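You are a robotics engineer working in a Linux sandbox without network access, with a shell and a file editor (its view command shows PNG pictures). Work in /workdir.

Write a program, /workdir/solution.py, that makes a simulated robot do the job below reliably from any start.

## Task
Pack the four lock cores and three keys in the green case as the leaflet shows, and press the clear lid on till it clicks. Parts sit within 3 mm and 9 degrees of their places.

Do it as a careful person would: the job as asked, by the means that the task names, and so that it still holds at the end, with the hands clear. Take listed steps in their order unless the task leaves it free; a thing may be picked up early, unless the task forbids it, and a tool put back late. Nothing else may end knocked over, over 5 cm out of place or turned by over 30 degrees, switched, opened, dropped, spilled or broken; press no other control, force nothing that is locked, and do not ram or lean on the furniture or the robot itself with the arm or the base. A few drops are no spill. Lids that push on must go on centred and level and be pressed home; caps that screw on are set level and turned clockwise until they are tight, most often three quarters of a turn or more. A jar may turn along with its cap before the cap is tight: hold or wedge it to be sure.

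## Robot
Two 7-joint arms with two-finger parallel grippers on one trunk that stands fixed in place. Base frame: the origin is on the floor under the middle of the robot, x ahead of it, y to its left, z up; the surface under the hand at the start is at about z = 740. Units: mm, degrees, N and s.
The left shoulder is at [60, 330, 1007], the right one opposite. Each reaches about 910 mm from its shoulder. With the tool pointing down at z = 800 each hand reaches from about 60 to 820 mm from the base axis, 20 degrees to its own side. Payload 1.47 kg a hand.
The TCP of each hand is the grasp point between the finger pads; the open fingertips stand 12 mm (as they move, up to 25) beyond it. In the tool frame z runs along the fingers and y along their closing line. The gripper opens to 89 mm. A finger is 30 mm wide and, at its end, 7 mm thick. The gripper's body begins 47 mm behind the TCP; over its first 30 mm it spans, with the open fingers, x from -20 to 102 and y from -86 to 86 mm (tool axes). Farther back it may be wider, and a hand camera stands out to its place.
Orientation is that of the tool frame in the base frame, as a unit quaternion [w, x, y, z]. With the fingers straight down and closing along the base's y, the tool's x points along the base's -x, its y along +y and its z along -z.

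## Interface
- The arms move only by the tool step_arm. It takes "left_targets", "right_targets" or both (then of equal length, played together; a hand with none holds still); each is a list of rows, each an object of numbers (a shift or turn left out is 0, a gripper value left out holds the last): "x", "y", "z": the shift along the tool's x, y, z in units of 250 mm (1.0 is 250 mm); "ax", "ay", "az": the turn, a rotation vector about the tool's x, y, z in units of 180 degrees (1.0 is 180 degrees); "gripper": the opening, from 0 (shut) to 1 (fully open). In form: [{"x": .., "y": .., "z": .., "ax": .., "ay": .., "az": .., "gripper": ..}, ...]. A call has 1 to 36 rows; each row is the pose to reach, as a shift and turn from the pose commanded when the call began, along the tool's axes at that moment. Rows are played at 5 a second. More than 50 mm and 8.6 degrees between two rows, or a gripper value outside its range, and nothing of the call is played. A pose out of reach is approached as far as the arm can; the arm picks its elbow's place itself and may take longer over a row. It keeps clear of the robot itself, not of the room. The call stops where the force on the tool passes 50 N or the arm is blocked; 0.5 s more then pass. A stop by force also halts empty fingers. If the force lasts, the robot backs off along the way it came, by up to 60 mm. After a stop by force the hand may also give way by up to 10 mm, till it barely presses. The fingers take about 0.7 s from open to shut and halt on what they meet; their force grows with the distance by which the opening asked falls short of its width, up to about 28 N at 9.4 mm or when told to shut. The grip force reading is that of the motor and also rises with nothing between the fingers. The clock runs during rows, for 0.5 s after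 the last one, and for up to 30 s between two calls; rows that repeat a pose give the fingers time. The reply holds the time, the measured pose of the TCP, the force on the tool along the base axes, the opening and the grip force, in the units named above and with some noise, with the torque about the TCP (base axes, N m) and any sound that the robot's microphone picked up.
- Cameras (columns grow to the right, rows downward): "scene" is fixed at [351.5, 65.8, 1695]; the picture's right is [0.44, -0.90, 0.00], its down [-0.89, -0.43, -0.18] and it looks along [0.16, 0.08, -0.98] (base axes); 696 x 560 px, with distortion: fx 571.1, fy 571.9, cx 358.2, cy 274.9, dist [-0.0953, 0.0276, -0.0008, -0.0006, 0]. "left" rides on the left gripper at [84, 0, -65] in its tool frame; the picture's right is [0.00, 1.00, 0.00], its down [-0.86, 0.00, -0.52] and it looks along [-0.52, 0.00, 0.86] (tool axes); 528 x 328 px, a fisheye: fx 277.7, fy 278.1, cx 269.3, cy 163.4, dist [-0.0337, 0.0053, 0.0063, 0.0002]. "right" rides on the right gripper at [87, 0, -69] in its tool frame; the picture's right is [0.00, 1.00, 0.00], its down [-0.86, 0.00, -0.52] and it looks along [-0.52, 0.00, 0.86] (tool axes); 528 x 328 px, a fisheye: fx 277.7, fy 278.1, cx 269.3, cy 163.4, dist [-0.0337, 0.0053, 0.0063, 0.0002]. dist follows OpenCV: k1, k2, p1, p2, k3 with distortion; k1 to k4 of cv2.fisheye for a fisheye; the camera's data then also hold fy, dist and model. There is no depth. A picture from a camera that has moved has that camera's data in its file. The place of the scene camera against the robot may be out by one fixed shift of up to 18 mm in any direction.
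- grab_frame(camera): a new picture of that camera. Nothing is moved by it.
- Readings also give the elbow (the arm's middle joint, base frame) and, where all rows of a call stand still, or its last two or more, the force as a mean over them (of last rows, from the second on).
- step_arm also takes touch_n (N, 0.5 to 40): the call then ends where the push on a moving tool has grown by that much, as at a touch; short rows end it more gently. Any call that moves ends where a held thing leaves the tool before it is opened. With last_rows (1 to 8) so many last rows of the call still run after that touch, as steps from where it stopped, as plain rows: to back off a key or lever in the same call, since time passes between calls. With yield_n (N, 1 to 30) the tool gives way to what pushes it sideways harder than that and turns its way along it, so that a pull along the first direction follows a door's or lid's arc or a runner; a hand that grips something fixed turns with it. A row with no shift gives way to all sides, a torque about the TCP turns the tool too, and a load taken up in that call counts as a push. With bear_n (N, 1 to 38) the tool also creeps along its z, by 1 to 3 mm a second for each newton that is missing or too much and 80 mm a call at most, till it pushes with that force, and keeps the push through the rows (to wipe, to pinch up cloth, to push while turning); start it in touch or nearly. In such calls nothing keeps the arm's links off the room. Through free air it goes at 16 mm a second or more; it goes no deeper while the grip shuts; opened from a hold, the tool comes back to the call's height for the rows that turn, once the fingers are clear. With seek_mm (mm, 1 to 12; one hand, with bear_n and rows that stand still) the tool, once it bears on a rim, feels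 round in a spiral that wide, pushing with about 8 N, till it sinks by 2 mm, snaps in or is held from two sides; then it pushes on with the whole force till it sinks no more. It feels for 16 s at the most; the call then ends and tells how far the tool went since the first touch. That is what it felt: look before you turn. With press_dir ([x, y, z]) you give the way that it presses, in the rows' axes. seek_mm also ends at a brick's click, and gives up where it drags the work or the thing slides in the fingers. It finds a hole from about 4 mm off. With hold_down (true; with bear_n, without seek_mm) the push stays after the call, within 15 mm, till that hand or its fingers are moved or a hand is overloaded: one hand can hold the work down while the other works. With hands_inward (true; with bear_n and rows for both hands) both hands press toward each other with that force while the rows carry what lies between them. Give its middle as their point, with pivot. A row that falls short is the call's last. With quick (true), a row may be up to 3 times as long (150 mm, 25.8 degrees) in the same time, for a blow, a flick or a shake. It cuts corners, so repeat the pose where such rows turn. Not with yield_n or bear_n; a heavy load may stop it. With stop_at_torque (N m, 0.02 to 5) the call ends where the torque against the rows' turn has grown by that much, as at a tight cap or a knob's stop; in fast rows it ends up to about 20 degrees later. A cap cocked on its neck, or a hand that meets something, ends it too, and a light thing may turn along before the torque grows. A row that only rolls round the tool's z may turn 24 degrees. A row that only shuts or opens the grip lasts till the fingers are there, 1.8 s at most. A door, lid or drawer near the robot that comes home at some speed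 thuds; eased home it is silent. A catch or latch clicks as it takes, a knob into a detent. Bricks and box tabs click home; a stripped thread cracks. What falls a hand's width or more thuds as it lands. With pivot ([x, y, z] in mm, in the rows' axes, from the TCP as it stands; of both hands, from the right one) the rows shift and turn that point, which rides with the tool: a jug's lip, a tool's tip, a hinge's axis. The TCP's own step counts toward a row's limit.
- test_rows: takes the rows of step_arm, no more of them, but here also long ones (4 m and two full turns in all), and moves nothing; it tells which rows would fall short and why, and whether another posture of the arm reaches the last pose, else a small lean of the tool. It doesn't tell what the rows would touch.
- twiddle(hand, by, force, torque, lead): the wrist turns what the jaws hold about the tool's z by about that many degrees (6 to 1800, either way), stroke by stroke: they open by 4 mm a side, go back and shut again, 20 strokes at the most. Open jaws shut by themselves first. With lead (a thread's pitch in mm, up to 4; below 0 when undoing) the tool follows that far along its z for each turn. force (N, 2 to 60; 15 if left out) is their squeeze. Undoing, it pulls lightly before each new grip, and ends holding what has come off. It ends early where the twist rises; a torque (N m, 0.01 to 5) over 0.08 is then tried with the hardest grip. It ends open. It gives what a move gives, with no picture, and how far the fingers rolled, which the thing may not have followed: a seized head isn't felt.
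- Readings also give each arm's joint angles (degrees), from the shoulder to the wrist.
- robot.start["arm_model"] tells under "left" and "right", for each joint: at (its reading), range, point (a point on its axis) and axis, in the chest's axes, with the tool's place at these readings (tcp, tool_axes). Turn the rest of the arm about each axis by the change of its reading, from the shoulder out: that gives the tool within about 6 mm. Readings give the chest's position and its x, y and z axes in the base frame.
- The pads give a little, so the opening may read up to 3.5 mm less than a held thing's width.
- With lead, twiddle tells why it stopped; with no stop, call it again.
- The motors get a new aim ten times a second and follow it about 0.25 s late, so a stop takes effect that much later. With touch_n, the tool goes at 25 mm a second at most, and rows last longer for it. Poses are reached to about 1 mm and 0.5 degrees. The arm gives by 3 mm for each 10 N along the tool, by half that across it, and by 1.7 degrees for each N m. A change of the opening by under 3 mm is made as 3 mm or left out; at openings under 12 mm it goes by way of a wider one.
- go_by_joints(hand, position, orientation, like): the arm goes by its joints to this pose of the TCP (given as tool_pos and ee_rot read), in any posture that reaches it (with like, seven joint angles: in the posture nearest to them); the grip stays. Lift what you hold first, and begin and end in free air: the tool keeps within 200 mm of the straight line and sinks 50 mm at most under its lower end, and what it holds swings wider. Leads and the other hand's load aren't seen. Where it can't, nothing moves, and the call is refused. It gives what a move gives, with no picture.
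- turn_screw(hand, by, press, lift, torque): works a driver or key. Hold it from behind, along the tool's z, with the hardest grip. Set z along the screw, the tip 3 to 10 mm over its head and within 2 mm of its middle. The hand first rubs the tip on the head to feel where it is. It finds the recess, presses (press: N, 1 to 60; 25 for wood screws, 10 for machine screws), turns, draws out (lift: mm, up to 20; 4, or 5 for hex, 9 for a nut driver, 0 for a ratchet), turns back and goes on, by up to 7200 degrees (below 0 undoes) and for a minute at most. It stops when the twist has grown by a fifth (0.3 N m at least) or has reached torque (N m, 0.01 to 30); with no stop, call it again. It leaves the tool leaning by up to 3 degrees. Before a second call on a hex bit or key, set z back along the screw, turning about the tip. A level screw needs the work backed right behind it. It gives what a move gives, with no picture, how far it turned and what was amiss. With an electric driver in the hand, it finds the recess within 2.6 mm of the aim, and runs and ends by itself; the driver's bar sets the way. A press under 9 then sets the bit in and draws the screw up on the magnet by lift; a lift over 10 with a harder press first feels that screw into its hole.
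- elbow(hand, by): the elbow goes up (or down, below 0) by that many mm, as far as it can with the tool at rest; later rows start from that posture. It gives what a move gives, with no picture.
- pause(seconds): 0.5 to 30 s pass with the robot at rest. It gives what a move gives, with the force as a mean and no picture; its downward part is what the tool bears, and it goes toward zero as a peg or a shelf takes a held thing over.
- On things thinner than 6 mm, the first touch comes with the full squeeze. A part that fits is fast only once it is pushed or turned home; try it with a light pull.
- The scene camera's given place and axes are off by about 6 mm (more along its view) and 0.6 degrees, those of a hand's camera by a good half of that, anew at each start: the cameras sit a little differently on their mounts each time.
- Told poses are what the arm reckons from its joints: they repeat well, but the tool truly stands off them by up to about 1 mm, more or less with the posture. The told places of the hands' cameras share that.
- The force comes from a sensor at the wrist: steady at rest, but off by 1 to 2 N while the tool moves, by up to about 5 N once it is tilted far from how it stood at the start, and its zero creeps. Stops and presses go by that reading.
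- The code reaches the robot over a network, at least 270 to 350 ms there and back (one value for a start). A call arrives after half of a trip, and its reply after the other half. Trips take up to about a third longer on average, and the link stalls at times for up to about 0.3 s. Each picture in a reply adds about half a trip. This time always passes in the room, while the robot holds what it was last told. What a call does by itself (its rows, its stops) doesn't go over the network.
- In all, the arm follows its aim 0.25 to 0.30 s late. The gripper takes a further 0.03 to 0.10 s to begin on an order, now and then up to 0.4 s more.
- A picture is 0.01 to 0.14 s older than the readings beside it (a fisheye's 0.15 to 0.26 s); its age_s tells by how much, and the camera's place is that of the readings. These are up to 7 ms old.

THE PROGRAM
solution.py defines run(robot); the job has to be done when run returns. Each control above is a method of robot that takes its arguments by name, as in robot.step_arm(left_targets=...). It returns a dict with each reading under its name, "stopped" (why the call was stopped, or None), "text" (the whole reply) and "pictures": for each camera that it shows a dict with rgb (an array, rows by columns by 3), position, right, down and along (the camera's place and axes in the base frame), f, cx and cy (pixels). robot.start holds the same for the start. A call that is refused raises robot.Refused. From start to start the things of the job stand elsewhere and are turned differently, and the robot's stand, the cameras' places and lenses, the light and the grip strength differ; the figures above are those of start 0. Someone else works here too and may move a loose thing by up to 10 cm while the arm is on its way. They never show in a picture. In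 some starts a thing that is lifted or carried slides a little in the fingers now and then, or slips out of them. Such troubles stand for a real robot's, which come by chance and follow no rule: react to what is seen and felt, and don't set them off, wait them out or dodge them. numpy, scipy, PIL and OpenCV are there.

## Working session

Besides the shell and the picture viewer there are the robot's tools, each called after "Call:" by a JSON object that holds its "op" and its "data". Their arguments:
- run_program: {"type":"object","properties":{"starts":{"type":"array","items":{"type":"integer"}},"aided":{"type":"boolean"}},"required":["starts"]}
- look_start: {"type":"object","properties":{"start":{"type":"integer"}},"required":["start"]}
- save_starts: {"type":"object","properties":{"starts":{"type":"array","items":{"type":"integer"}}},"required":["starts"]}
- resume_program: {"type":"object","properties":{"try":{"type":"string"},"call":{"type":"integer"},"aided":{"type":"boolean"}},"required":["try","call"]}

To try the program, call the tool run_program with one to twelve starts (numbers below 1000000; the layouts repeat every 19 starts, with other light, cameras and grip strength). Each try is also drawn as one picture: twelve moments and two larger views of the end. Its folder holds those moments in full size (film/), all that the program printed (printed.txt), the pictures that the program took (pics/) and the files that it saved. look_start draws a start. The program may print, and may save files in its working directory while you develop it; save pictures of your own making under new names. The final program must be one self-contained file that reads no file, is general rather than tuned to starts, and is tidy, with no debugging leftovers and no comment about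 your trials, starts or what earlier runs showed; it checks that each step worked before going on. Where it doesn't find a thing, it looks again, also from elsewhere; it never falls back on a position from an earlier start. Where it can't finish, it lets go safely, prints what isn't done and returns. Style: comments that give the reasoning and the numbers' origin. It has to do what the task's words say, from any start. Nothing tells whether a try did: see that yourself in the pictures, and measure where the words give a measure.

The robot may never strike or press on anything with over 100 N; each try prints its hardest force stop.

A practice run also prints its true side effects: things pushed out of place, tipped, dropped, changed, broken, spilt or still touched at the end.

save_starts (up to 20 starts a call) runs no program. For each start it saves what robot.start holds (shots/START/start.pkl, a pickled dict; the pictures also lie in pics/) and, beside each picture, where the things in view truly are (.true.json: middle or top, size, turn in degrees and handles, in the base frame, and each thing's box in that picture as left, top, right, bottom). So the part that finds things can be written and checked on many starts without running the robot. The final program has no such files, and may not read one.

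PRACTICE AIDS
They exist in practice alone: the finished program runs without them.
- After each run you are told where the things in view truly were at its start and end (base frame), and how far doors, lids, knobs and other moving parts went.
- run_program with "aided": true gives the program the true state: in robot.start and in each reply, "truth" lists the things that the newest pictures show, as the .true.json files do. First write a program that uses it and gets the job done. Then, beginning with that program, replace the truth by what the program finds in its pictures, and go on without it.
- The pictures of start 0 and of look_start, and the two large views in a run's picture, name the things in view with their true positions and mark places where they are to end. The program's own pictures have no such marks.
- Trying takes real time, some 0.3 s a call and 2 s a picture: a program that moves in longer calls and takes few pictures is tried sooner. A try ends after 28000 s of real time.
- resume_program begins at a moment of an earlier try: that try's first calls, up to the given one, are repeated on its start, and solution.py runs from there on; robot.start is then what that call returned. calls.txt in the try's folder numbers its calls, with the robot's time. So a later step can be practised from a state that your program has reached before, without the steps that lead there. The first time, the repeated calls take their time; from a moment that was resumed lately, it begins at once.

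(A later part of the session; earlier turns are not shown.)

```bash
cd /workdir/dev; df -h /workdir | tail -1; free -g | head -2; cat > p1_motion.py <<'EOF'
"""Pack four lock cores and three keys in the green case and press its lid on."""
import itertools

import cv2
import numpy as np
from scipy.optimize import least_squares
from scipy.spatial.transform import Rotation

X, Y, Z = np.eye(3)


class Trouble(Exception):
    """A step did not work; the text says which."""


# ---------------------------------------------------------------- geometry

def turn(axis, degrees):
    return Rotation.from_rotvec(np.radians(degrees) * np.asarray(axis, float)).as_matrix()


def unit(v):
    v = np.asarray(v, float)
    return v / np.maximum(np.linalg.norm(v, axis=-1, keepdims=True), 1e-9)


def wrap(degrees, period=360):
    return (degrees + period / 2) % period - period / 2


def heading(v):
    return np.degrees(np.arctan2(v[1], v[0]))


class Pose:
    """A place and an attitude; a @ b is b, given in a's frame, seen from outside."""

    def __init__(self, p=(0, 0, 0), R=np.eye(3)):
        self.p, self.R = np.array(p, float), np.array(R, float)

    def __matmul__(self, other):
        return Pose(self.p + self.R @ other.p, self.R @ other.R)

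    def __call__(self, points):
        return np.asarray(points, float) @ self.R.T + self.p

    def inverse(self):
        return Pose(-self.R.T @ self.p, self.R.T)

    def shifted(self, by):
        return Pose(self.p + by, self.R)

    def toward(self, other, share):
        twist = Rotation.from_matrix(self.R.T @ other.R).as_rotvec()
        return Pose(self.p + share * (other.p - self.p),
                    self.R @ Rotation.from_rotvec(share * twist).as_matrix())

    def gap(self, other):
        """Distance (mm) and angle (degrees) to another pose."""
        return (np.linalg.norm(other.p - self.p),
                np.degrees(Rotation.from_matrix(self.R.T @ other.R).magnitude()))

    @property
    def yaw(self):
        return heading(self.R[:, 0])


def level(p, yaw=0.0):
    return Pose(p, turn(Z, yaw))


FINGERS_DOWN = np.diag([-1.0, 1.0, -1.0])


def attitude(yaw, pitch=0.0, roll=0.0):
    """Tool attitude. At yaw 0 the fingers close along y and the camera is on the robot's
    side; pitch leans the hand about the closing line, above 0 toward its camera."""
    return turn(Z, yaw) @ turn(X, roll) @ turn(Y, -pitch) @ FINGERS_DOWN


def split(R):
    """An attitude as a yaw (degrees) and then a lean (a level rotation vector)."""
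    axis = np.cross(-Z, R[:, 2])
    lean = unit(axis) * np.arctan2(np.linalg.norm(axis), -R[2, 2])
    return heading((Rotation.from_rotvec(-lean).as_matrix() @ R @ FINGERS_DOWN)[:, 0]), lean


# ---------------------------------------------------------------- the arms

FULL_OPENING = 88.8
REACH = 628  # shoulder to wrist joint; the arm is straight at 649 and is driven to about 638
WRIST_BACK, WRIST_ASIDE = 247, 76  # the wrist joint from the TCP, from the arm model
WRIST_GAP = 25  # the last joint ends about where the camera faces the shoulder: stay this far off


def fingertip(opening):
    """How far the fingertips stand beyond the TCP (they swing on links; found by touch)."""
    return np.interp(opening, [0, 17, 25, 40, 62, 75, 89], [24.8, 25.3, 25.2, 24.3, 20.8, 17.5, 12.3])


class Hand:
    """One arm, driven by poses in the base frame."""

    def __init__(self, robot, side):
        self.robot, self.side = robot, side
        self.sign = 1 if side == "left" else -1
        chest = Pose(robot.start["chest position"], np.array(robot.start["chest axes"]).T)
        self.shoulder = chest(robot.start["arm_model"][side]["point"][0])
        self.heard = ""
        self.read(robot.start)
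        self.aim = self.pose
        self.settled = False

    def read(self, reply):
        w, x, y, z = reply[self.side + "_ee_rot"]
        self.pose = Pose(reply[self.side + "_tool_pos"], Rotation.from_quat([x, y, z, w]).as_matrix())
        self.opening = reply[self.side + "_gripper_width"]
        self.squeeze = reply[self.side + "_finger_force"]
        self.force = np.array(reply[self.side + "_force"], float)
        self.stopped = reply["stopped"]
        self.heard += str(reply.get("heard", ""))

    def stretch(self, pose):
        """Distance from the shoulder to the wrist joint, with that joint on the near side."""
        wrist = pose.p - WRIST_BACK * pose.R[:, 2] - self.shoulder
        along = wrist @ pose.R[:, 2]
        return np.hypot(along, np.linalg.norm(wrist - along * pose.R[:, 2]) - WRIST_ASIDE)

    def winding(self, pose):
        """The last joint's angle, 0 to 360 from one of its ends to the other."""
        return (split(pose.R)[0] - heading(pose.p - self.shoulder)) % 360

    def reaches(self, pose):
        return self.stretch(pose) < REACH and WRIST_GAP < self.winding(pose) < 360 - WRIST_GAP

    def route(self, start, goal, step, swing=7.5):
        """Poses from start to goal, turning the way round that the last joint allows."""
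        (yaw0, lean0), (yaw1, lean1) = split(start.R), split(goal.R)
        spin = wrap(yaw1 - yaw0)
        spin += 360 * round((self.winding(goal) - self.winding(start) - spin) / 360)
        angle = np.hypot(spin, np.degrees(np.linalg.norm(lean1 - lean0)))
        count = max(1, int(np.ceil(max(start.gap(goal)[0] / step, angle / swing))))
        return [Pose(start.p + t * (goal.p - start.p),
                     Rotation.from_rotvec(lean0 + t * (lean1 - lean0)).as_matrix() @ attitude(yaw0 + t * spin))
                for t in np.arange(1, count + 1) / count]

    def rows(self, poses, opening=None):
        rows = []
        for pose in poses:
            step = self.aim.inverse() @ pose
            values = np.r_[step.p / 250, Rotation.from_matrix(step.R).as_rotvec() / np.pi]
            rows.append(dict(zip(("x", "y", "z", "ax", "ay", "az"), map(float, values))))
            if opening is not None:
                rows[-1]["gripper"] = float(np.clip(opening / FULL_OPENING, 0, 1))
        return rows

    def play(self, poses, opening=None, **options):
        """Runs through the poses; tells whether the arm got to the last one unstopped."""
        self.settled = False
        for first in range(0, len(poses), 36):
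            part = poses[first:first + 36]
            self.read(self.robot.step_arm(**{self.side + "_targets": self.rows(part, opening)}, **options))
            distance, angle = self.pose.gap(part[-1])
            if self.stopped or distance > 5 or angle > 3:
                self.aim = self.pose
                return False
            self.aim = part[-1]
        return True

    def move(self, *goals, opening=None, step=40):
        poses = [self.aim]
        for goal in goals:
            poses += self.route(poses[-1], goal, step)
        if not self.play(poses[1:], opening):
            raise Trouble(f"the {self.side} arm was stopped on its way ({self.stopped})")

    def rest(self):
        """Lets the arm settle. The joints move in steps worth half a millimetre, so the
        record of the commanded pose is drawn only part of the way to each reading."""
        if not self.settled:
            self.read(self.robot.pause(seconds=0.5))
            self.aim = self.aim.toward(self.pose, 1.0 if self.aim.gap(self.pose)[0] > 1.5 else 0.3)
            self.settled = True

    def set_opening(self, opening):
        self.play([self.aim], opening)
EOF
cat > rec.py <<'EOF'


# ---- development wrapper: records every call
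import pickle as _pk
class _Rec:
    def __init__(s,r): s._r=r; s.start=r.start; s.Refused=r.Refused; s.log=[('start',{},s._strip(r.start))]; s.tag=None
    def _strip(s,d):
        d=dict(d); d['pictures']={c:{k:v for k,v in p.items() if k!='rgb'} for c,p in d.get('pictures',{}).items()}; return d
    def __getattr__(s,n):
        f=getattr(s._r,n)
        def g(**k):
            try: d=f(**k)
            except s.Refused as e:
                s.log.append((n,k,{'refused':str(e),'pictures':{}})); raise
            e=s._strip(d); e['tag']=s.tag; s.log.append((n,k,e)); s.last=d; return d
        return g
_run=run
def run(robot):
    r=_Rec(robot)
    try: _run(r)
    finally: _pk.dump(r.log,open('log.pkl','wb'))
EOF
cat > collect.py <<'EOF'
def look_pose(h,target,yaw,pitch=0,q=(25,0,75)):
    out=np.r_[unit((np.array(target)-h.shoulder)[:2]),0]
    for lean in range(0,41,4):
        R=turn(np.cross(out,Z),lean)@attitude(yaw,pitch)
        p=Pose(np.array(target)-R@np.array(q,float),R)
        if h.reaches(p): return p
def run(robot):
    H=[Hand(robot,'left'),Hand(robot,'right')]
    known={}
    def snap(h,tag):
        if h: h.rest()
        robot.tag=tag; d=robot.grab_frame(camera=h.side if h else 'scene'); robot.tag=None
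        return d['truth']
    def park(h):
        w=np.clip(h.winding(h.aim),60,300); p=np.array([300,400*h.sign,1000.])
        h.move(h.aim.shifted(Z*max(0,900-h.aim.p[2])),Pose(p,attitude(w+heading(p-h.shoulder))))
    for h in H: park(h)
    T=snap(None,'scene')+robot.start['truth']
    get=lambda n:[t for t in T if n in t['name']]
    case=np.array(get('core case')[0]['centre'][:2]+[776.]); 
    cores=[]
    for t in get('matched'):
        if all(np.linalg.norm(np.array(t['centre'])-c['centre'])>5 for c in cores): cores.append(t)
    def go(h,pose):
        if pose is None: print('no pose'); return False
        def near(p):
            q=p.p.copy(); q[2]=max(q[2],890); q[0]=min(q[0],case[0]+70)
            d=(q-h.shoulder)[:2]; n=np.linalg.norm(d); q[:2]=h.shoulder[:2]+d*min(1,650/n); return Pose(q,p.R)
        if h.aim.gap(pose)[1]>30: h.move(h.aim.shifted(Z*max(0,870-h.aim.p[2])),near(h.aim),near(pose),pose.shifted(Z*max(0,870-pose.p[2])),pose)
        else: h.move(pose)
        return True
    for h in H:
        s=h.sign
        for k,dy in enumerate([330,220,110,0] if s>0 else [-220,-110,0]):
            if go(h,look_pose(h,[case[0]+20,case[1]+dy,745],90*s,-20,(10,0,190))): snap(h,'survey')
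        for yaw,pitch,q in [(90*s,-20,(25,0,95)),(90*s,15,(25,0,130)),(180,-10,(25,0,80)),(-90*s,0,(25,0,85))]:
            if go(h,look_pose(h,case,yaw,pitch,q)): snap(h,'calib')
        for t in cores:
            c=np.array(t['centre']); 
            if (c[1]>case[1]+20)==(s>0):
                for yaw in (-75*s,75*s):
                    h.set_opening(40)
                    if go(h,look_pose(h,c+Z*13,yaw,0,(10,0,80))): snap(h,'core')
        h.set_opening(89)
        t=get('lid')[0]; c=np.array(t['centre'])
        if (c[1]>0)==(s>0):
            for yaw,pitch in ((90*s,-20),(-50*s,0)):
                if go(h,look_pose(h,c+Z*23,yaw,pitch,(0,0,110))): snap(h,'lid')
        if s<0:
            h.set_opening(22)
            for t in get('black')[:1]+get('fitting')[:1]:
                if go(h,look_pose(h,np.array(t['centre'])+Z*24,-90,0,(10,0,60))): snap(h,'key')
            h.set_opening(89)
            if go(h,look_pose(h,case+[0,-140,0],-30,0,(10,0,90))): snap(h,'keys')
        p=h.aim.p.copy(); p[0]=min(p[0],case[0]); p[2]=max(p[2],900); h.move(Pose(p,h.aim.R))
        park(h)
    snap(None,'scene')
EOF
cat p1_motion.py collect.py rec.py > ../solution.py
```

```text
/dev/vda        252G  1.5G   80G   2% /
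               total        used        free      shared  buff/cache   available
Mem:               3           0           3           0           0           3
```

Call:
{"op": "run_program", "data": {"starts": [24,28], "aided": true}}

```text
start 24: the program crashed; ended at 146 s after 74 calls; force stops 0; side effects: none; picture: runs/006_start24/film.png
truly, at the start (base frame, mm): matched core middle [622.0, 155.0, 762.0], turned -34.0 degrees; matched core middle [615.0, -85.0, 762.0], turned -122.0 degrees; matched core middle [651.0, 240.0, 753.0], turned -142.0 degrees; matched core middle [619.0, 115.0, 762.0], turned 117.0 degrees; black-headed key middle [664.0, -140.0, 773.0], turned -90.0 degrees; black-headed key middle [664.0, -195.0, 773.0], turned -90.0 degrees; fitting key middle [724.0, -167.0, 773.0], turned -90.0 degrees; case lid middle [824.0, 117.0, 772.0], turned 73.0 degrees; core case middle [690.0, -30.0, 762.0], turned -90.0 degrees
truly, at the end (base frame, mm): matched core middle [622.0, 155.0, 762.0], turned -34.0 degrees; matched core middle [615.0, -85.0, 762.0], turned -122.0 degrees; matched core middle [651.0, 240.0, 753.0], turned -142.0 degrees; matched core middle [619.0, 115.0, 762.0], turned 117.0 degrees; black-headed key middle [664.0, -140.0, 773.0], turned -90.0 degrees; black-headed key middle [664.0, -195.0, 773.0], turned -90.0 degrees; fitting key middle [724.0, -167.0, 773.0], turned -90.0 degrees; case lid middle [824.0, 117.0, 772.0], turned 73.0 degrees; core case middle [690.0, -30.0, 762.0], turned -90.0 degrees; core set kit board middle [740.0, -30.0, 751.0], turned -90.0 degrees; core set leaflet middle [995.0, -61.0, 873.0], turned -92.0 degrees
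Traceback (most recent call last):
  File "solution.py", line 263, in run
    try: _run(r)
         ~~~~^^^
  File "solution.py", line 223, in run
    if go(h,look_pose(h,case,yaw,pitch,q)): snap(h,'calib')
       ~~^^^^^^^^^^^^^^^^^^^^^^^^^^^^^^^^^
  File "solution.py", line 215, in go
    if h.aim.gap(pose)[1]>30: h.move(h.aim.shifted(Z*max(0,870-h.aim.p[2])),near(h.aim),near(pose),pose.shifted(Z*max(0,870-pose.p[2])),pose)
                              ~~~~~~^^^^^^^^^^^^^^^^^^^^^^^^^^^^^^^^^^^^^^^^^^^^^^^^^^^^^^^^^^^^^^^^^^^^^^^^^^^^^^^^^^^^^^^^^^^^^^^^^^^^^^^^^
  File "solution.py", line 175, in move
    raise Trouble(f"the {self.side} arm was stopped on its way ({self.stopped})")
<run_path>.Trouble: the right arm was stopped on its way (None)

start 28: the program ran to its end; ended at 198 s after 105 calls; force stops 0; side effects: none; picture: runs/006_start28/film.png
truly, at the start (base frame, mm): matched core middle [574.0, 129.0, 753.0], turned 172.0 degrees; matched core middle [642.0, -223.0, 762.0], turned 87.0 degrees; matched core middle [561.0, -5.0, 762.0], turned 15.0 degrees; matched core middle [606.0, 181.0, 753.0], turned 145.0 degrees; black-headed key middle [614.0, -240.0, 773.0], turned -90.0 degrees; black-headed key middle [614.0, -295.0, 773.0], turned -90.0 degrees; fitting key middle [674.0, -267.0, 773.0], turned -90.0 degrees; case lid middle [779.0, -106.0, 772.0], turned -108.0 degrees; core case middle [640.0, -130.0, 762.0], turned -90.0 degrees; core set kit board middle [690.0, -130.0, 751.0], turned -90.0 degrees
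truly, at the end (base frame, mm): matched core middle [574.0, 129.0, 753.0], turned 172.0 degrees; matched core middle [642.0, -223.0, 762.0], turned 87.0 degrees; matched core middle [561.0, -5.0, 762.0], turned 15.0 degrees; matched core middle [606.0, 181.0, 753.0], turned 145.0 degrees; black-headed key middle [614.0, -240.0, 773.0], turned -90.0 degrees; black-headed key middle [614.0, -295.0, 773.0], turned -90.0 degrees; fitting key middle [674.0, -267.0, 773.0], turned -90.0 degrees; case lid middle [779.0, -106.0, 772.0], turned -108.0 degrees; green crew t-shirt middle [694.0, 409.0, 797.0], its own corners (two of the hem, then the upper outer ends) [[602.0, 445.0, 746.0], [641.0, 415.0, 745.0], [587.0, 320.0, 754.0], [605.0, 380.0, 745.0]], the middle of its top edge [732.0, 404.0, 841.0], 11% lying open
```

```bash
cd /workdir/dev; cat > lg.py <<'EOF'
import pickle,glob,cv2,numpy as np,os
def load(run):
    d=glob.glob('/workdir/runs/%s*'%run)[0] if not os.path.isdir(run) else run
    log=pickle.load(open(d+'/log.pkl','rb'))
    fs=sorted(glob.glob(d+'/pics/*.png'),key=lambda f:int(os.path.basename(f).split('_')[0]))
    first={os.path.basename(f)[4:-4]:f for f in fs[:3]}; rest=fs[3:]; k=0
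    for i,(n,a,r) in enumerate(log):
        for c,p in r['pictures'].items():
            if i==0: p['file']=first.get(c)
            else:
                p['file']=rest[k]; assert rest[k].endswith(c+'.png'); k+=1
    return log
def rgb(p):
    p=dict(p); p['rgb']=np.ascontiguousarray(cv2.imread(p['file'])[:,:,::-1]); return p
EOF
python3 -c "
import lg
L=lg.load('006_start24')
for n,a,r in L[-5:]:
    print(n,{k:len(v) if isinstance(v,list) else v for k,v in a.items()},r['text'][:1200] if n=='step_arm' and r is L[-1][2] else (r.get('right_tool_pos'),r.get('right_ee_rot'),r.get('right_joint angles')))
L=lg.load('006_start28')
for n,a,r in L:
    if n=='pause': print(r['clock'],r['left_joint angles'],r['right_joint angles'])
"
```

```text
grab_frame {'camera': 'right'} (None, None, None)
step_arm {'right_targets': 2} ([689.8, -84.9, 856.5], [-0.121, 0.697, 0.697, 0.121], [163.4, -55.0, -129.2, 75.8, -24.4, 57.9, -61.3])
pause {'seconds': 0.5} ([689.8, -85.1, 856.5], [-0.121, 0.697, 0.697, 0.121], [163.4, -55.0, -129.2, 75.8, -24.4, 57.9, -61.3])
grab_frame {'camera': 'right'} (None, None, None)
step_arm {'right_targets': 9} clock: 145.5
left_tool_pos: [299.4, 399.4, 1000.0]
left_ee_rot: [0.002, 0.372, 0.928, 0.0]
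left_force: [-0.4, 0.3, -0.1]
left_moment: [-0.04, -0.05, -0.01]
left_gripper_width: 88.8
left_finger_force: 0.1
left_joint angles: [115.4, 58.8, -147.1, 147.7, 28.0, 86.8, 88.6]
left_elbow: [-12.1, 112.0, 1196.2]
right_tool_pos: [655.4, -37.7, 907.1]
right_ee_rot: [0.115, 0.709, 0.695, -0.025]
right_force: [-0.5, 0.1, 0.1]
right_moment: [-0.03, -0.06, 0.0]
right_gripper_width: 88.8
right_finger_force: 0.1
right_joint angles: [175.2, -72.7, -91.3, 62.9, -86.4, 102.6, -32.2]
right_elbow: [344.0, -301.0, 1092.8]
right hand out of reach, approached as far as the arm can: row 8 (row 8: joint 1 at its end (1 is at the shoulder); short by 21.0 mm and 0.0 degrees)
right joints allow a turn about the tool's z of: [200.0, -140.0]
chest position: [0.1, -0.1, 1006.9]
chest axes: [[1.0, 0.0, 0.0], [0.0, 1.0, 0.0], [0.0, 0.0, 1.0]]
11.2 [12.6, 29.3, -18.3, 87.9, 31.2, 68.6, -106.6] [32.8, -58.9, -33.5, 147.5, -28.1, 87.0, -88.3]
14.5 [20.0, 30.2, -14.3, 86.7, 30.2, 64.4, -95.8] [32.8, -58.9, -33.5, 147.5, -28.1, 87.0, -88.3]
18.5 [26.4, 35.6, -10.7, 78.5, 28.5, 63.0, -84.4] [32.8, -58.9, -33.5, 147.5, -28.1, 87.0, -88.3]
21.9 [33.4, 46.5, -10.4, 61.1, 27.9, 66.1, -73.1] [32.8, -58.9, -33.5, 147.5, -28.0, 87.0, -88.2]
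25.7 [35.8, 47.2, -8.7, 70.2, 28.9, 55.9, -74.5] [32.8, -58.9, -33.5, 147.5, -28.0, 87.0, -88.2]
30.1 [54.2, 51.6, -22.5, 55.7, 6.2, 68.7, -49.5] [32.8, -58.9, -33.5, 147.5, -28.0, 87.0, -88.2]
36.5 [62.3, 55.6, -35.6, 63.1, 25.0, 61.2, 31.1] [32.7, -58.9, -33.4, 147.5, -28.0, 87.0, -88.3]
43.3 [62.3, 61.3, -45.7, 56.6, 43.5, 63.9, 113.1] [32.7, -58.9, -33.4, 147.5, -28.0, 87.0, -88.3]
49.0 [70.6, 40.4, -58.7, 102.9, 39.8, 60.4, 101.8] [32.7, -58.9, -33.4, 147.5, -28.0, 87.0, -88.3]
59.2 [44.0, 25.5, -26.4, 106.9, 14.2, 50.9, -94.1] [32.7, -58.9, -33.4, 147.5, -28.0, 87.0, -88.3]
69.6 [73.9, 47.3, -54.7, 87.6, 40.7, 66.6, 116.2] [32.7, -58.9, -33.4, 147.5, -28.0, 87.0, -88.3]
79.9 [49.7, 32.9, -20.8, 92.7, 13.4, 56.9, -80.3] [32.7, -58.9, -33.4, 147.5, -28.0, 87.0, -88.3]
90.0 [62.7, 42.7, -58.2, 99.5, 41.2, 61.8, 95.6] [32.7, -58.9, -33.4, 147.5, -28.0, 87.0, -88.3]
100.4 [35.2, 27.8, -23.9, 103.0, 13.6, 51.9, -99.5] [32.7, -58.9, -33.4, 147.5, -28.0, 87.0, -88.3]
111.2 [19.6, -52.7, -25.6, 148.3, -20.4, 82.1, -68.1] [125.9, -47.8, -121.7, 79.3, -20.0, 73.9, -89.6]
114.6 [19.6, -52.7, -25.6, 148.3, -20.4, 82.1, -68.1] [131.8, -43.9, -120.3, 87.4, -18.4, 67.0, -80.3]
117.9 [19.6, -52.7, -25.6, 148.3, -20.4, 82.1, -68.1] [142.1, -43.6, -120.7, 88.6, -19.1, 62.4, -70.1]
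121.1 [19.6, -52.7, -25.6, 148.3, -20.4, 82.1, -68.1] [141.7, -45.9, -121.9, 97.8, -22.8, 52.4, -67.4]
125.6 [19.6, -52.7, -25.6, 148.3, -20.4, 82.1, -68.2] [175.2, -47.0, -131.3, 71.8, -45.7, 86.3, -45.5]
131.8 [19.6, -52.7, -25.6, 148.3, -20.4, 82.1, -68.1] [158.2, -31.7, -131.6, 108.8, -38.6, 45.6, 46.6]
138.0 [19.6, -52.7, -25.6, 148.3, -20.4, 82.1, -68.1] [165.5, -47.0, -129.2, 83.8, -37.6, 67.2, 131.9]
142.9 [19.6, -52.7, -25.6, 148.3, -20.4, 82.1, -68.1] [152.7, -42.1, -129.6, 92.1, -35.6, 63.1, 137.6]
153.0 [19.6, -52.7, -25.6, 148.3, -20.4, 82.1, -68.2] [137.9, -63.3, -101.5, 90.5, -62.7, 79.4, -61.7]
158.9 [19.6, -52.7, -25.6, 148.3, -20.4, 82.1, -68.2] [156.4, -75.0, -99.8, 57.2, -56.5, 72.2, -61.6]
170.7 [19.5, -52.7, -25.6, 148.3, -20.4, 82.1, -68.2] [175.5, -56.2, -136.4, 57.5, -39.3, 66.3, 163.1]
182.2 [19.5, -52.7, -25.6, 148.3, -20.4, 82.1, -68.2] [130.4, -61.0, -98.8, 99.6, -62.3, 77.7, -45.3]
185.4 [19.5, -52.7, -25.6, 148.3, -20.4, 82.1, -68.2] [138.2, -64.4, -103.3, 83.6, -62.8, 80.9, -53.4]
192.3 [19.5, -52.7, -25.6, 148.3, -20.4, 82.1, -68.2] [132.6, -67.0, -96.0, 90.3, -67.0, 84.1, -109.6]
```

View /workdir/runs/006_start28/film.png

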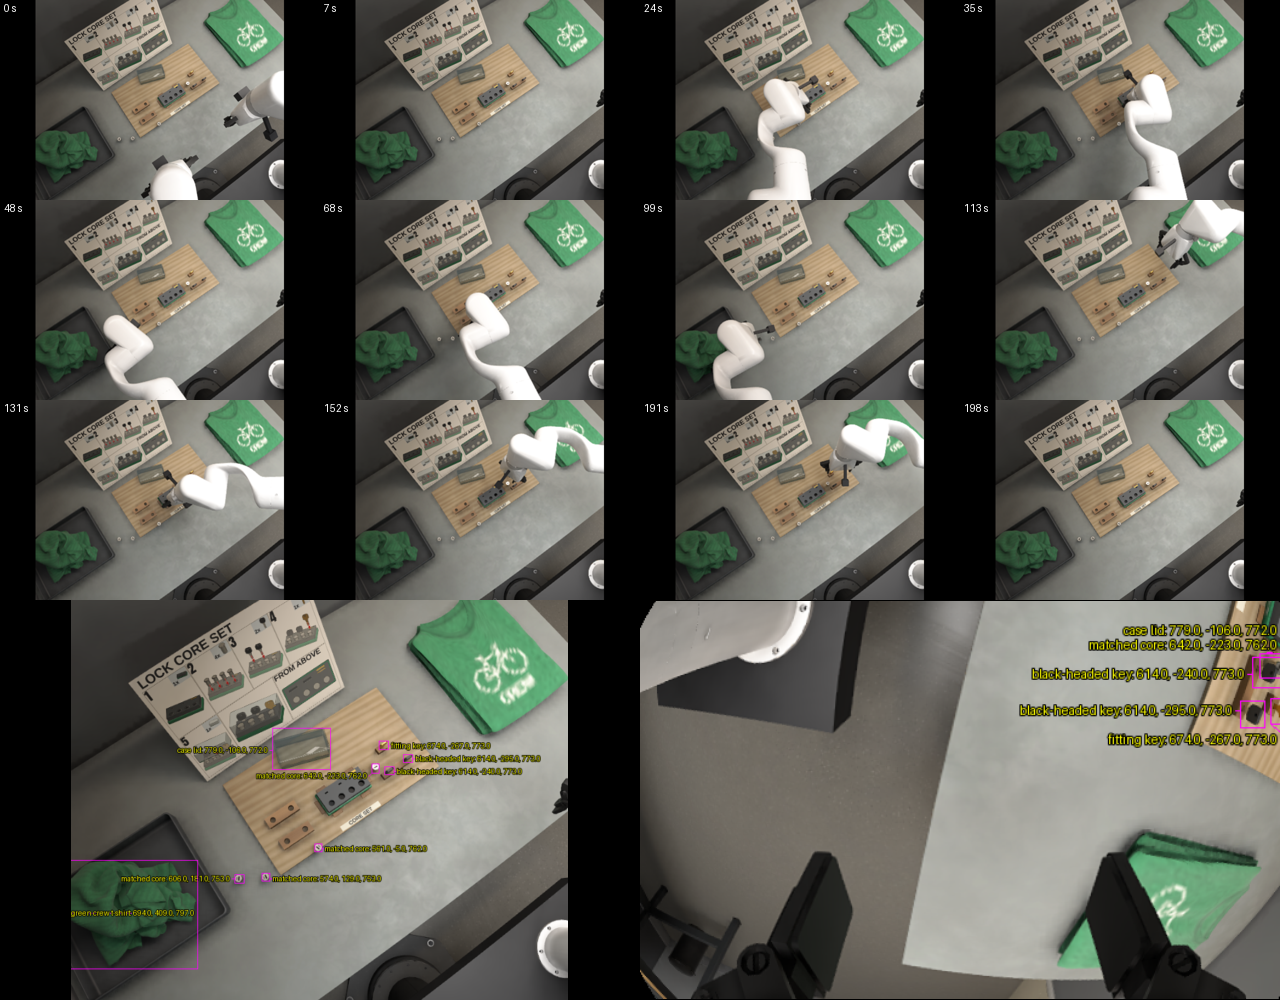

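```bash
cd /workdir/dev; python3 - <<'EOF'
s=open('p1_motion.py').read()
s=s.replace("""        self.stopped = reply["stopped"]
""","""        self.joints = reply[self.side + "_joint angles"]
        self.stopped = reply["stopped"]
""")
s+='''
    def reset_posture(self, pose):
        """Goes to the pose by the joints, into the plain posture with the elbow up."""
        x, y, z, w = Rotation.from_matrix(pose.R).as_quat()
        like = [-self.sign * heading(pose.p - self.shoulder), 15, 0, 95, 0, 70,
                self.sign * (self.winding(pose) - 180)]
        self.read(self.robot.go_by_joints(hand=self.side, position=pose.p.tolist(),
                                          orientation=[w, x, y, z], like=[float(a) for a in like]))
        self.aim, self.settled = self.pose, False

    def raise_elbow(self):
        """The elbow drifts sideways over many turns of the hand, which costs reach."""
        if abs(self.joints[2]) > 35:
            self.read(self.robot.elbow(hand=self.side, by=150))
'''
open('p1_motion.py','w').write(s)
s=open('collect.py').read()
a=s.index("    def park(h):"); b=s.index("    T=snap(None")
s=s[:a]+'''    def park(h,first=False):
        p=np.array([580,440*h.sign,990.]); pose=Pose(p,attitude(90*h.sign))
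        if not first: h.move(h.aim.shifted(Z*max(0,930-h.aim.p[2])),pose)
        if first or abs(h.joints[2])>25: h.reset_posture(pose); print('reset',h.side,h.joints)
    for h in H: park(h,True)
'''+s[b:]
s=s.replace("        else: h.move(pose)\n","        else: h.move(pose)\n        j=h.joints; h.raise_elbow()\n        if j is not h.joints: print('elbow',h.side,j,h.joints,h.aim.gap(h.pose))\n")
open('collect.py','w').write(s)
EOF
cat p1_motion.py collect.py rec.py > ../solution.py
```

```text
(no output)
```

Call:
{"op": "run_program", "data": {"starts": [24,19], "aided": true}}

```text
start 24: the program ran to its end; ended at 202 s after 105 calls; force stops 0; side effects: none; picture: runs/007_start24/film.png
truly, at the start (base frame, mm): matched core middle [622.0, 155.0, 762.0], turned -34.0 degrees; matched core middle [615.0, -85.0, 762.0], turned -122.0 degrees; matched core middle [651.0, 240.0, 753.0], turned -142.0 degrees; matched core middle [619.0, 115.0, 762.0], turned 117.0 degrees; black-headed key middle [664.0, -140.0, 773.0], turned -90.0 degrees; black-headed key middle [664.0, -195.0, 773.0], turned -90.0 degrees; fitting key middle [724.0, -167.0, 773.0], turned -90.0 degrees; case lid middle [824.0, 117.0, 772.0], turned 73.0 degrees; core case middle [690.0, -30.0, 762.0], turned -90.0 degrees
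truly, at the end (base frame, mm): matched core middle [622.0, 155.0, 762.0], turned -34.0 degrees; matched core middle [615.0, -85.0, 762.0], turned -122.0 degrees; matched core middle [651.0, 240.0, 753.0], turned -142.0 degrees; matched core middle [619.0, 115.0, 762.0], turned 117.0 degrees; black-headed key middle [664.0, -140.0, 773.0], turned -90.0 degrees; black-headed key middle [664.0, -195.0, 773.0], turned -90.0 degrees; fitting key middle [724.0, -167.0, 773.0], turned -90.0 degrees; case lid middle [824.0, 117.0, 772.0], turned 73.0 degrees; green crew t-shirt middle [744.0, 509.0, 797.0], its own corners (two of the hem, then the upper outer ends) [[652.0, 545.0, 746.0], [691.0, 515.0, 745.0], [636.0, 420.0, 754.0], [655.0, 480.0, 745.0]], the middle of its top edge [782.0, 504.0, 841.0], 11% lying open; shirt basket middle [740.0, 510.0, 762.0], turned 90.0 degrees; folded green t-shirt middle [774.0, -544.0, 769.0], turned -89.0 degrees; folded green t-shirt middle [791.0, -539.0, 749.0], turned -91.0 degrees
reset left [-11.8, 11.0, -0.1, 99.7, -0.1, 69.3, -101.9]
reset right [-12.6, 11.1, 0.7, 99.4, -0.2, 69.5, -102.0]

start 19: the program ran to its end; ended at 171 s after 101 calls; force stops 0; side effects: none; picture: runs/007_start19/film.png
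truly, at the start (base frame, mm): matched core middle [477.0, 283.0, 762.0], turned 47.0 degrees; matched core middle [467.0, 228.0, 762.0], turned 121.0 degrees; matched core middle [551.0, 319.0, 747.0], turned -3.0 degrees; matched core middle [483.0, 90.0, 762.0], turned -57.0 degrees; black-headed key middle [514.0, -40.0, 773.0], turned -90.0 degrees; black-headed key middle [514.0, -95.0, 773.0], turned -90.0 degrees; fitting key middle [574.0, -67.0, 773.0], turned -90.0 degrees; case lid middle [643.0, 25.0, 772.0], turned -89.0 degrees; core case middle [540.0, 70.0, 762.0], turned -90.0 degrees; core set kit board middle [590.0, 70.0, 751.0], turned -90.0 degrees
truly, at the end (base frame, mm): matched core middle [477.0, 283.0, 762.0], turned 47.0 degrees; matched core middle [467.0, 228.0, 762.0], turned 121.0 degrees; matched core middle [551.0, 319.0, 747.0], turned -3.0 degrees; matched core middle [483.0, 90.0, 762.0], turned -57.0 degrees; black-headed key middle [514.0, -40.0, 773.0], turned -90.0 degrees; black-headed key middle [514.0, -95.0, 773.0], turned -90.0 degrees; fitting key middle [574.0, -67.0, 773.0], turned -90.0 degrees; case lid middle [643.0, 25.0, 772.0], turned -89.0 degrees; folded green t-shirt middle [624.0, -444.0, 769.0], turned -89.0 degrees; folded green t-shirt middle [641.0, -439.0, 749.0], turned -91.0 degrees; green crew t-shirt middle [594.0, 609.0, 797.0], its own corners (two of the hem, then the upper outer ends) [[503.0, 645.0, 746.0], [542.0, 615.0, 745.0], [487.0, 520.0, 754.0], [505.0, 580.0, 745.0]], the middle of its top edge [632.0, 604.0, 841.0], 11% lying open; shirt basket middle [590.0, 610.0, 762.0], turned 90.0 degrees; core case middle [540.0, 70.0, 762.0], turned -90.0 degrees; core set kit board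 middle [590.0, 70.0, 751.0], turned -90.0 degrees
reset left [-12.3, 11.1, 0.4, 99.6, -0.2, 69.4, -101.9]
reset right [-12.1, 11.0, 0.4, 99.6, -0.3, 69.5, -101.5]
no pose
```

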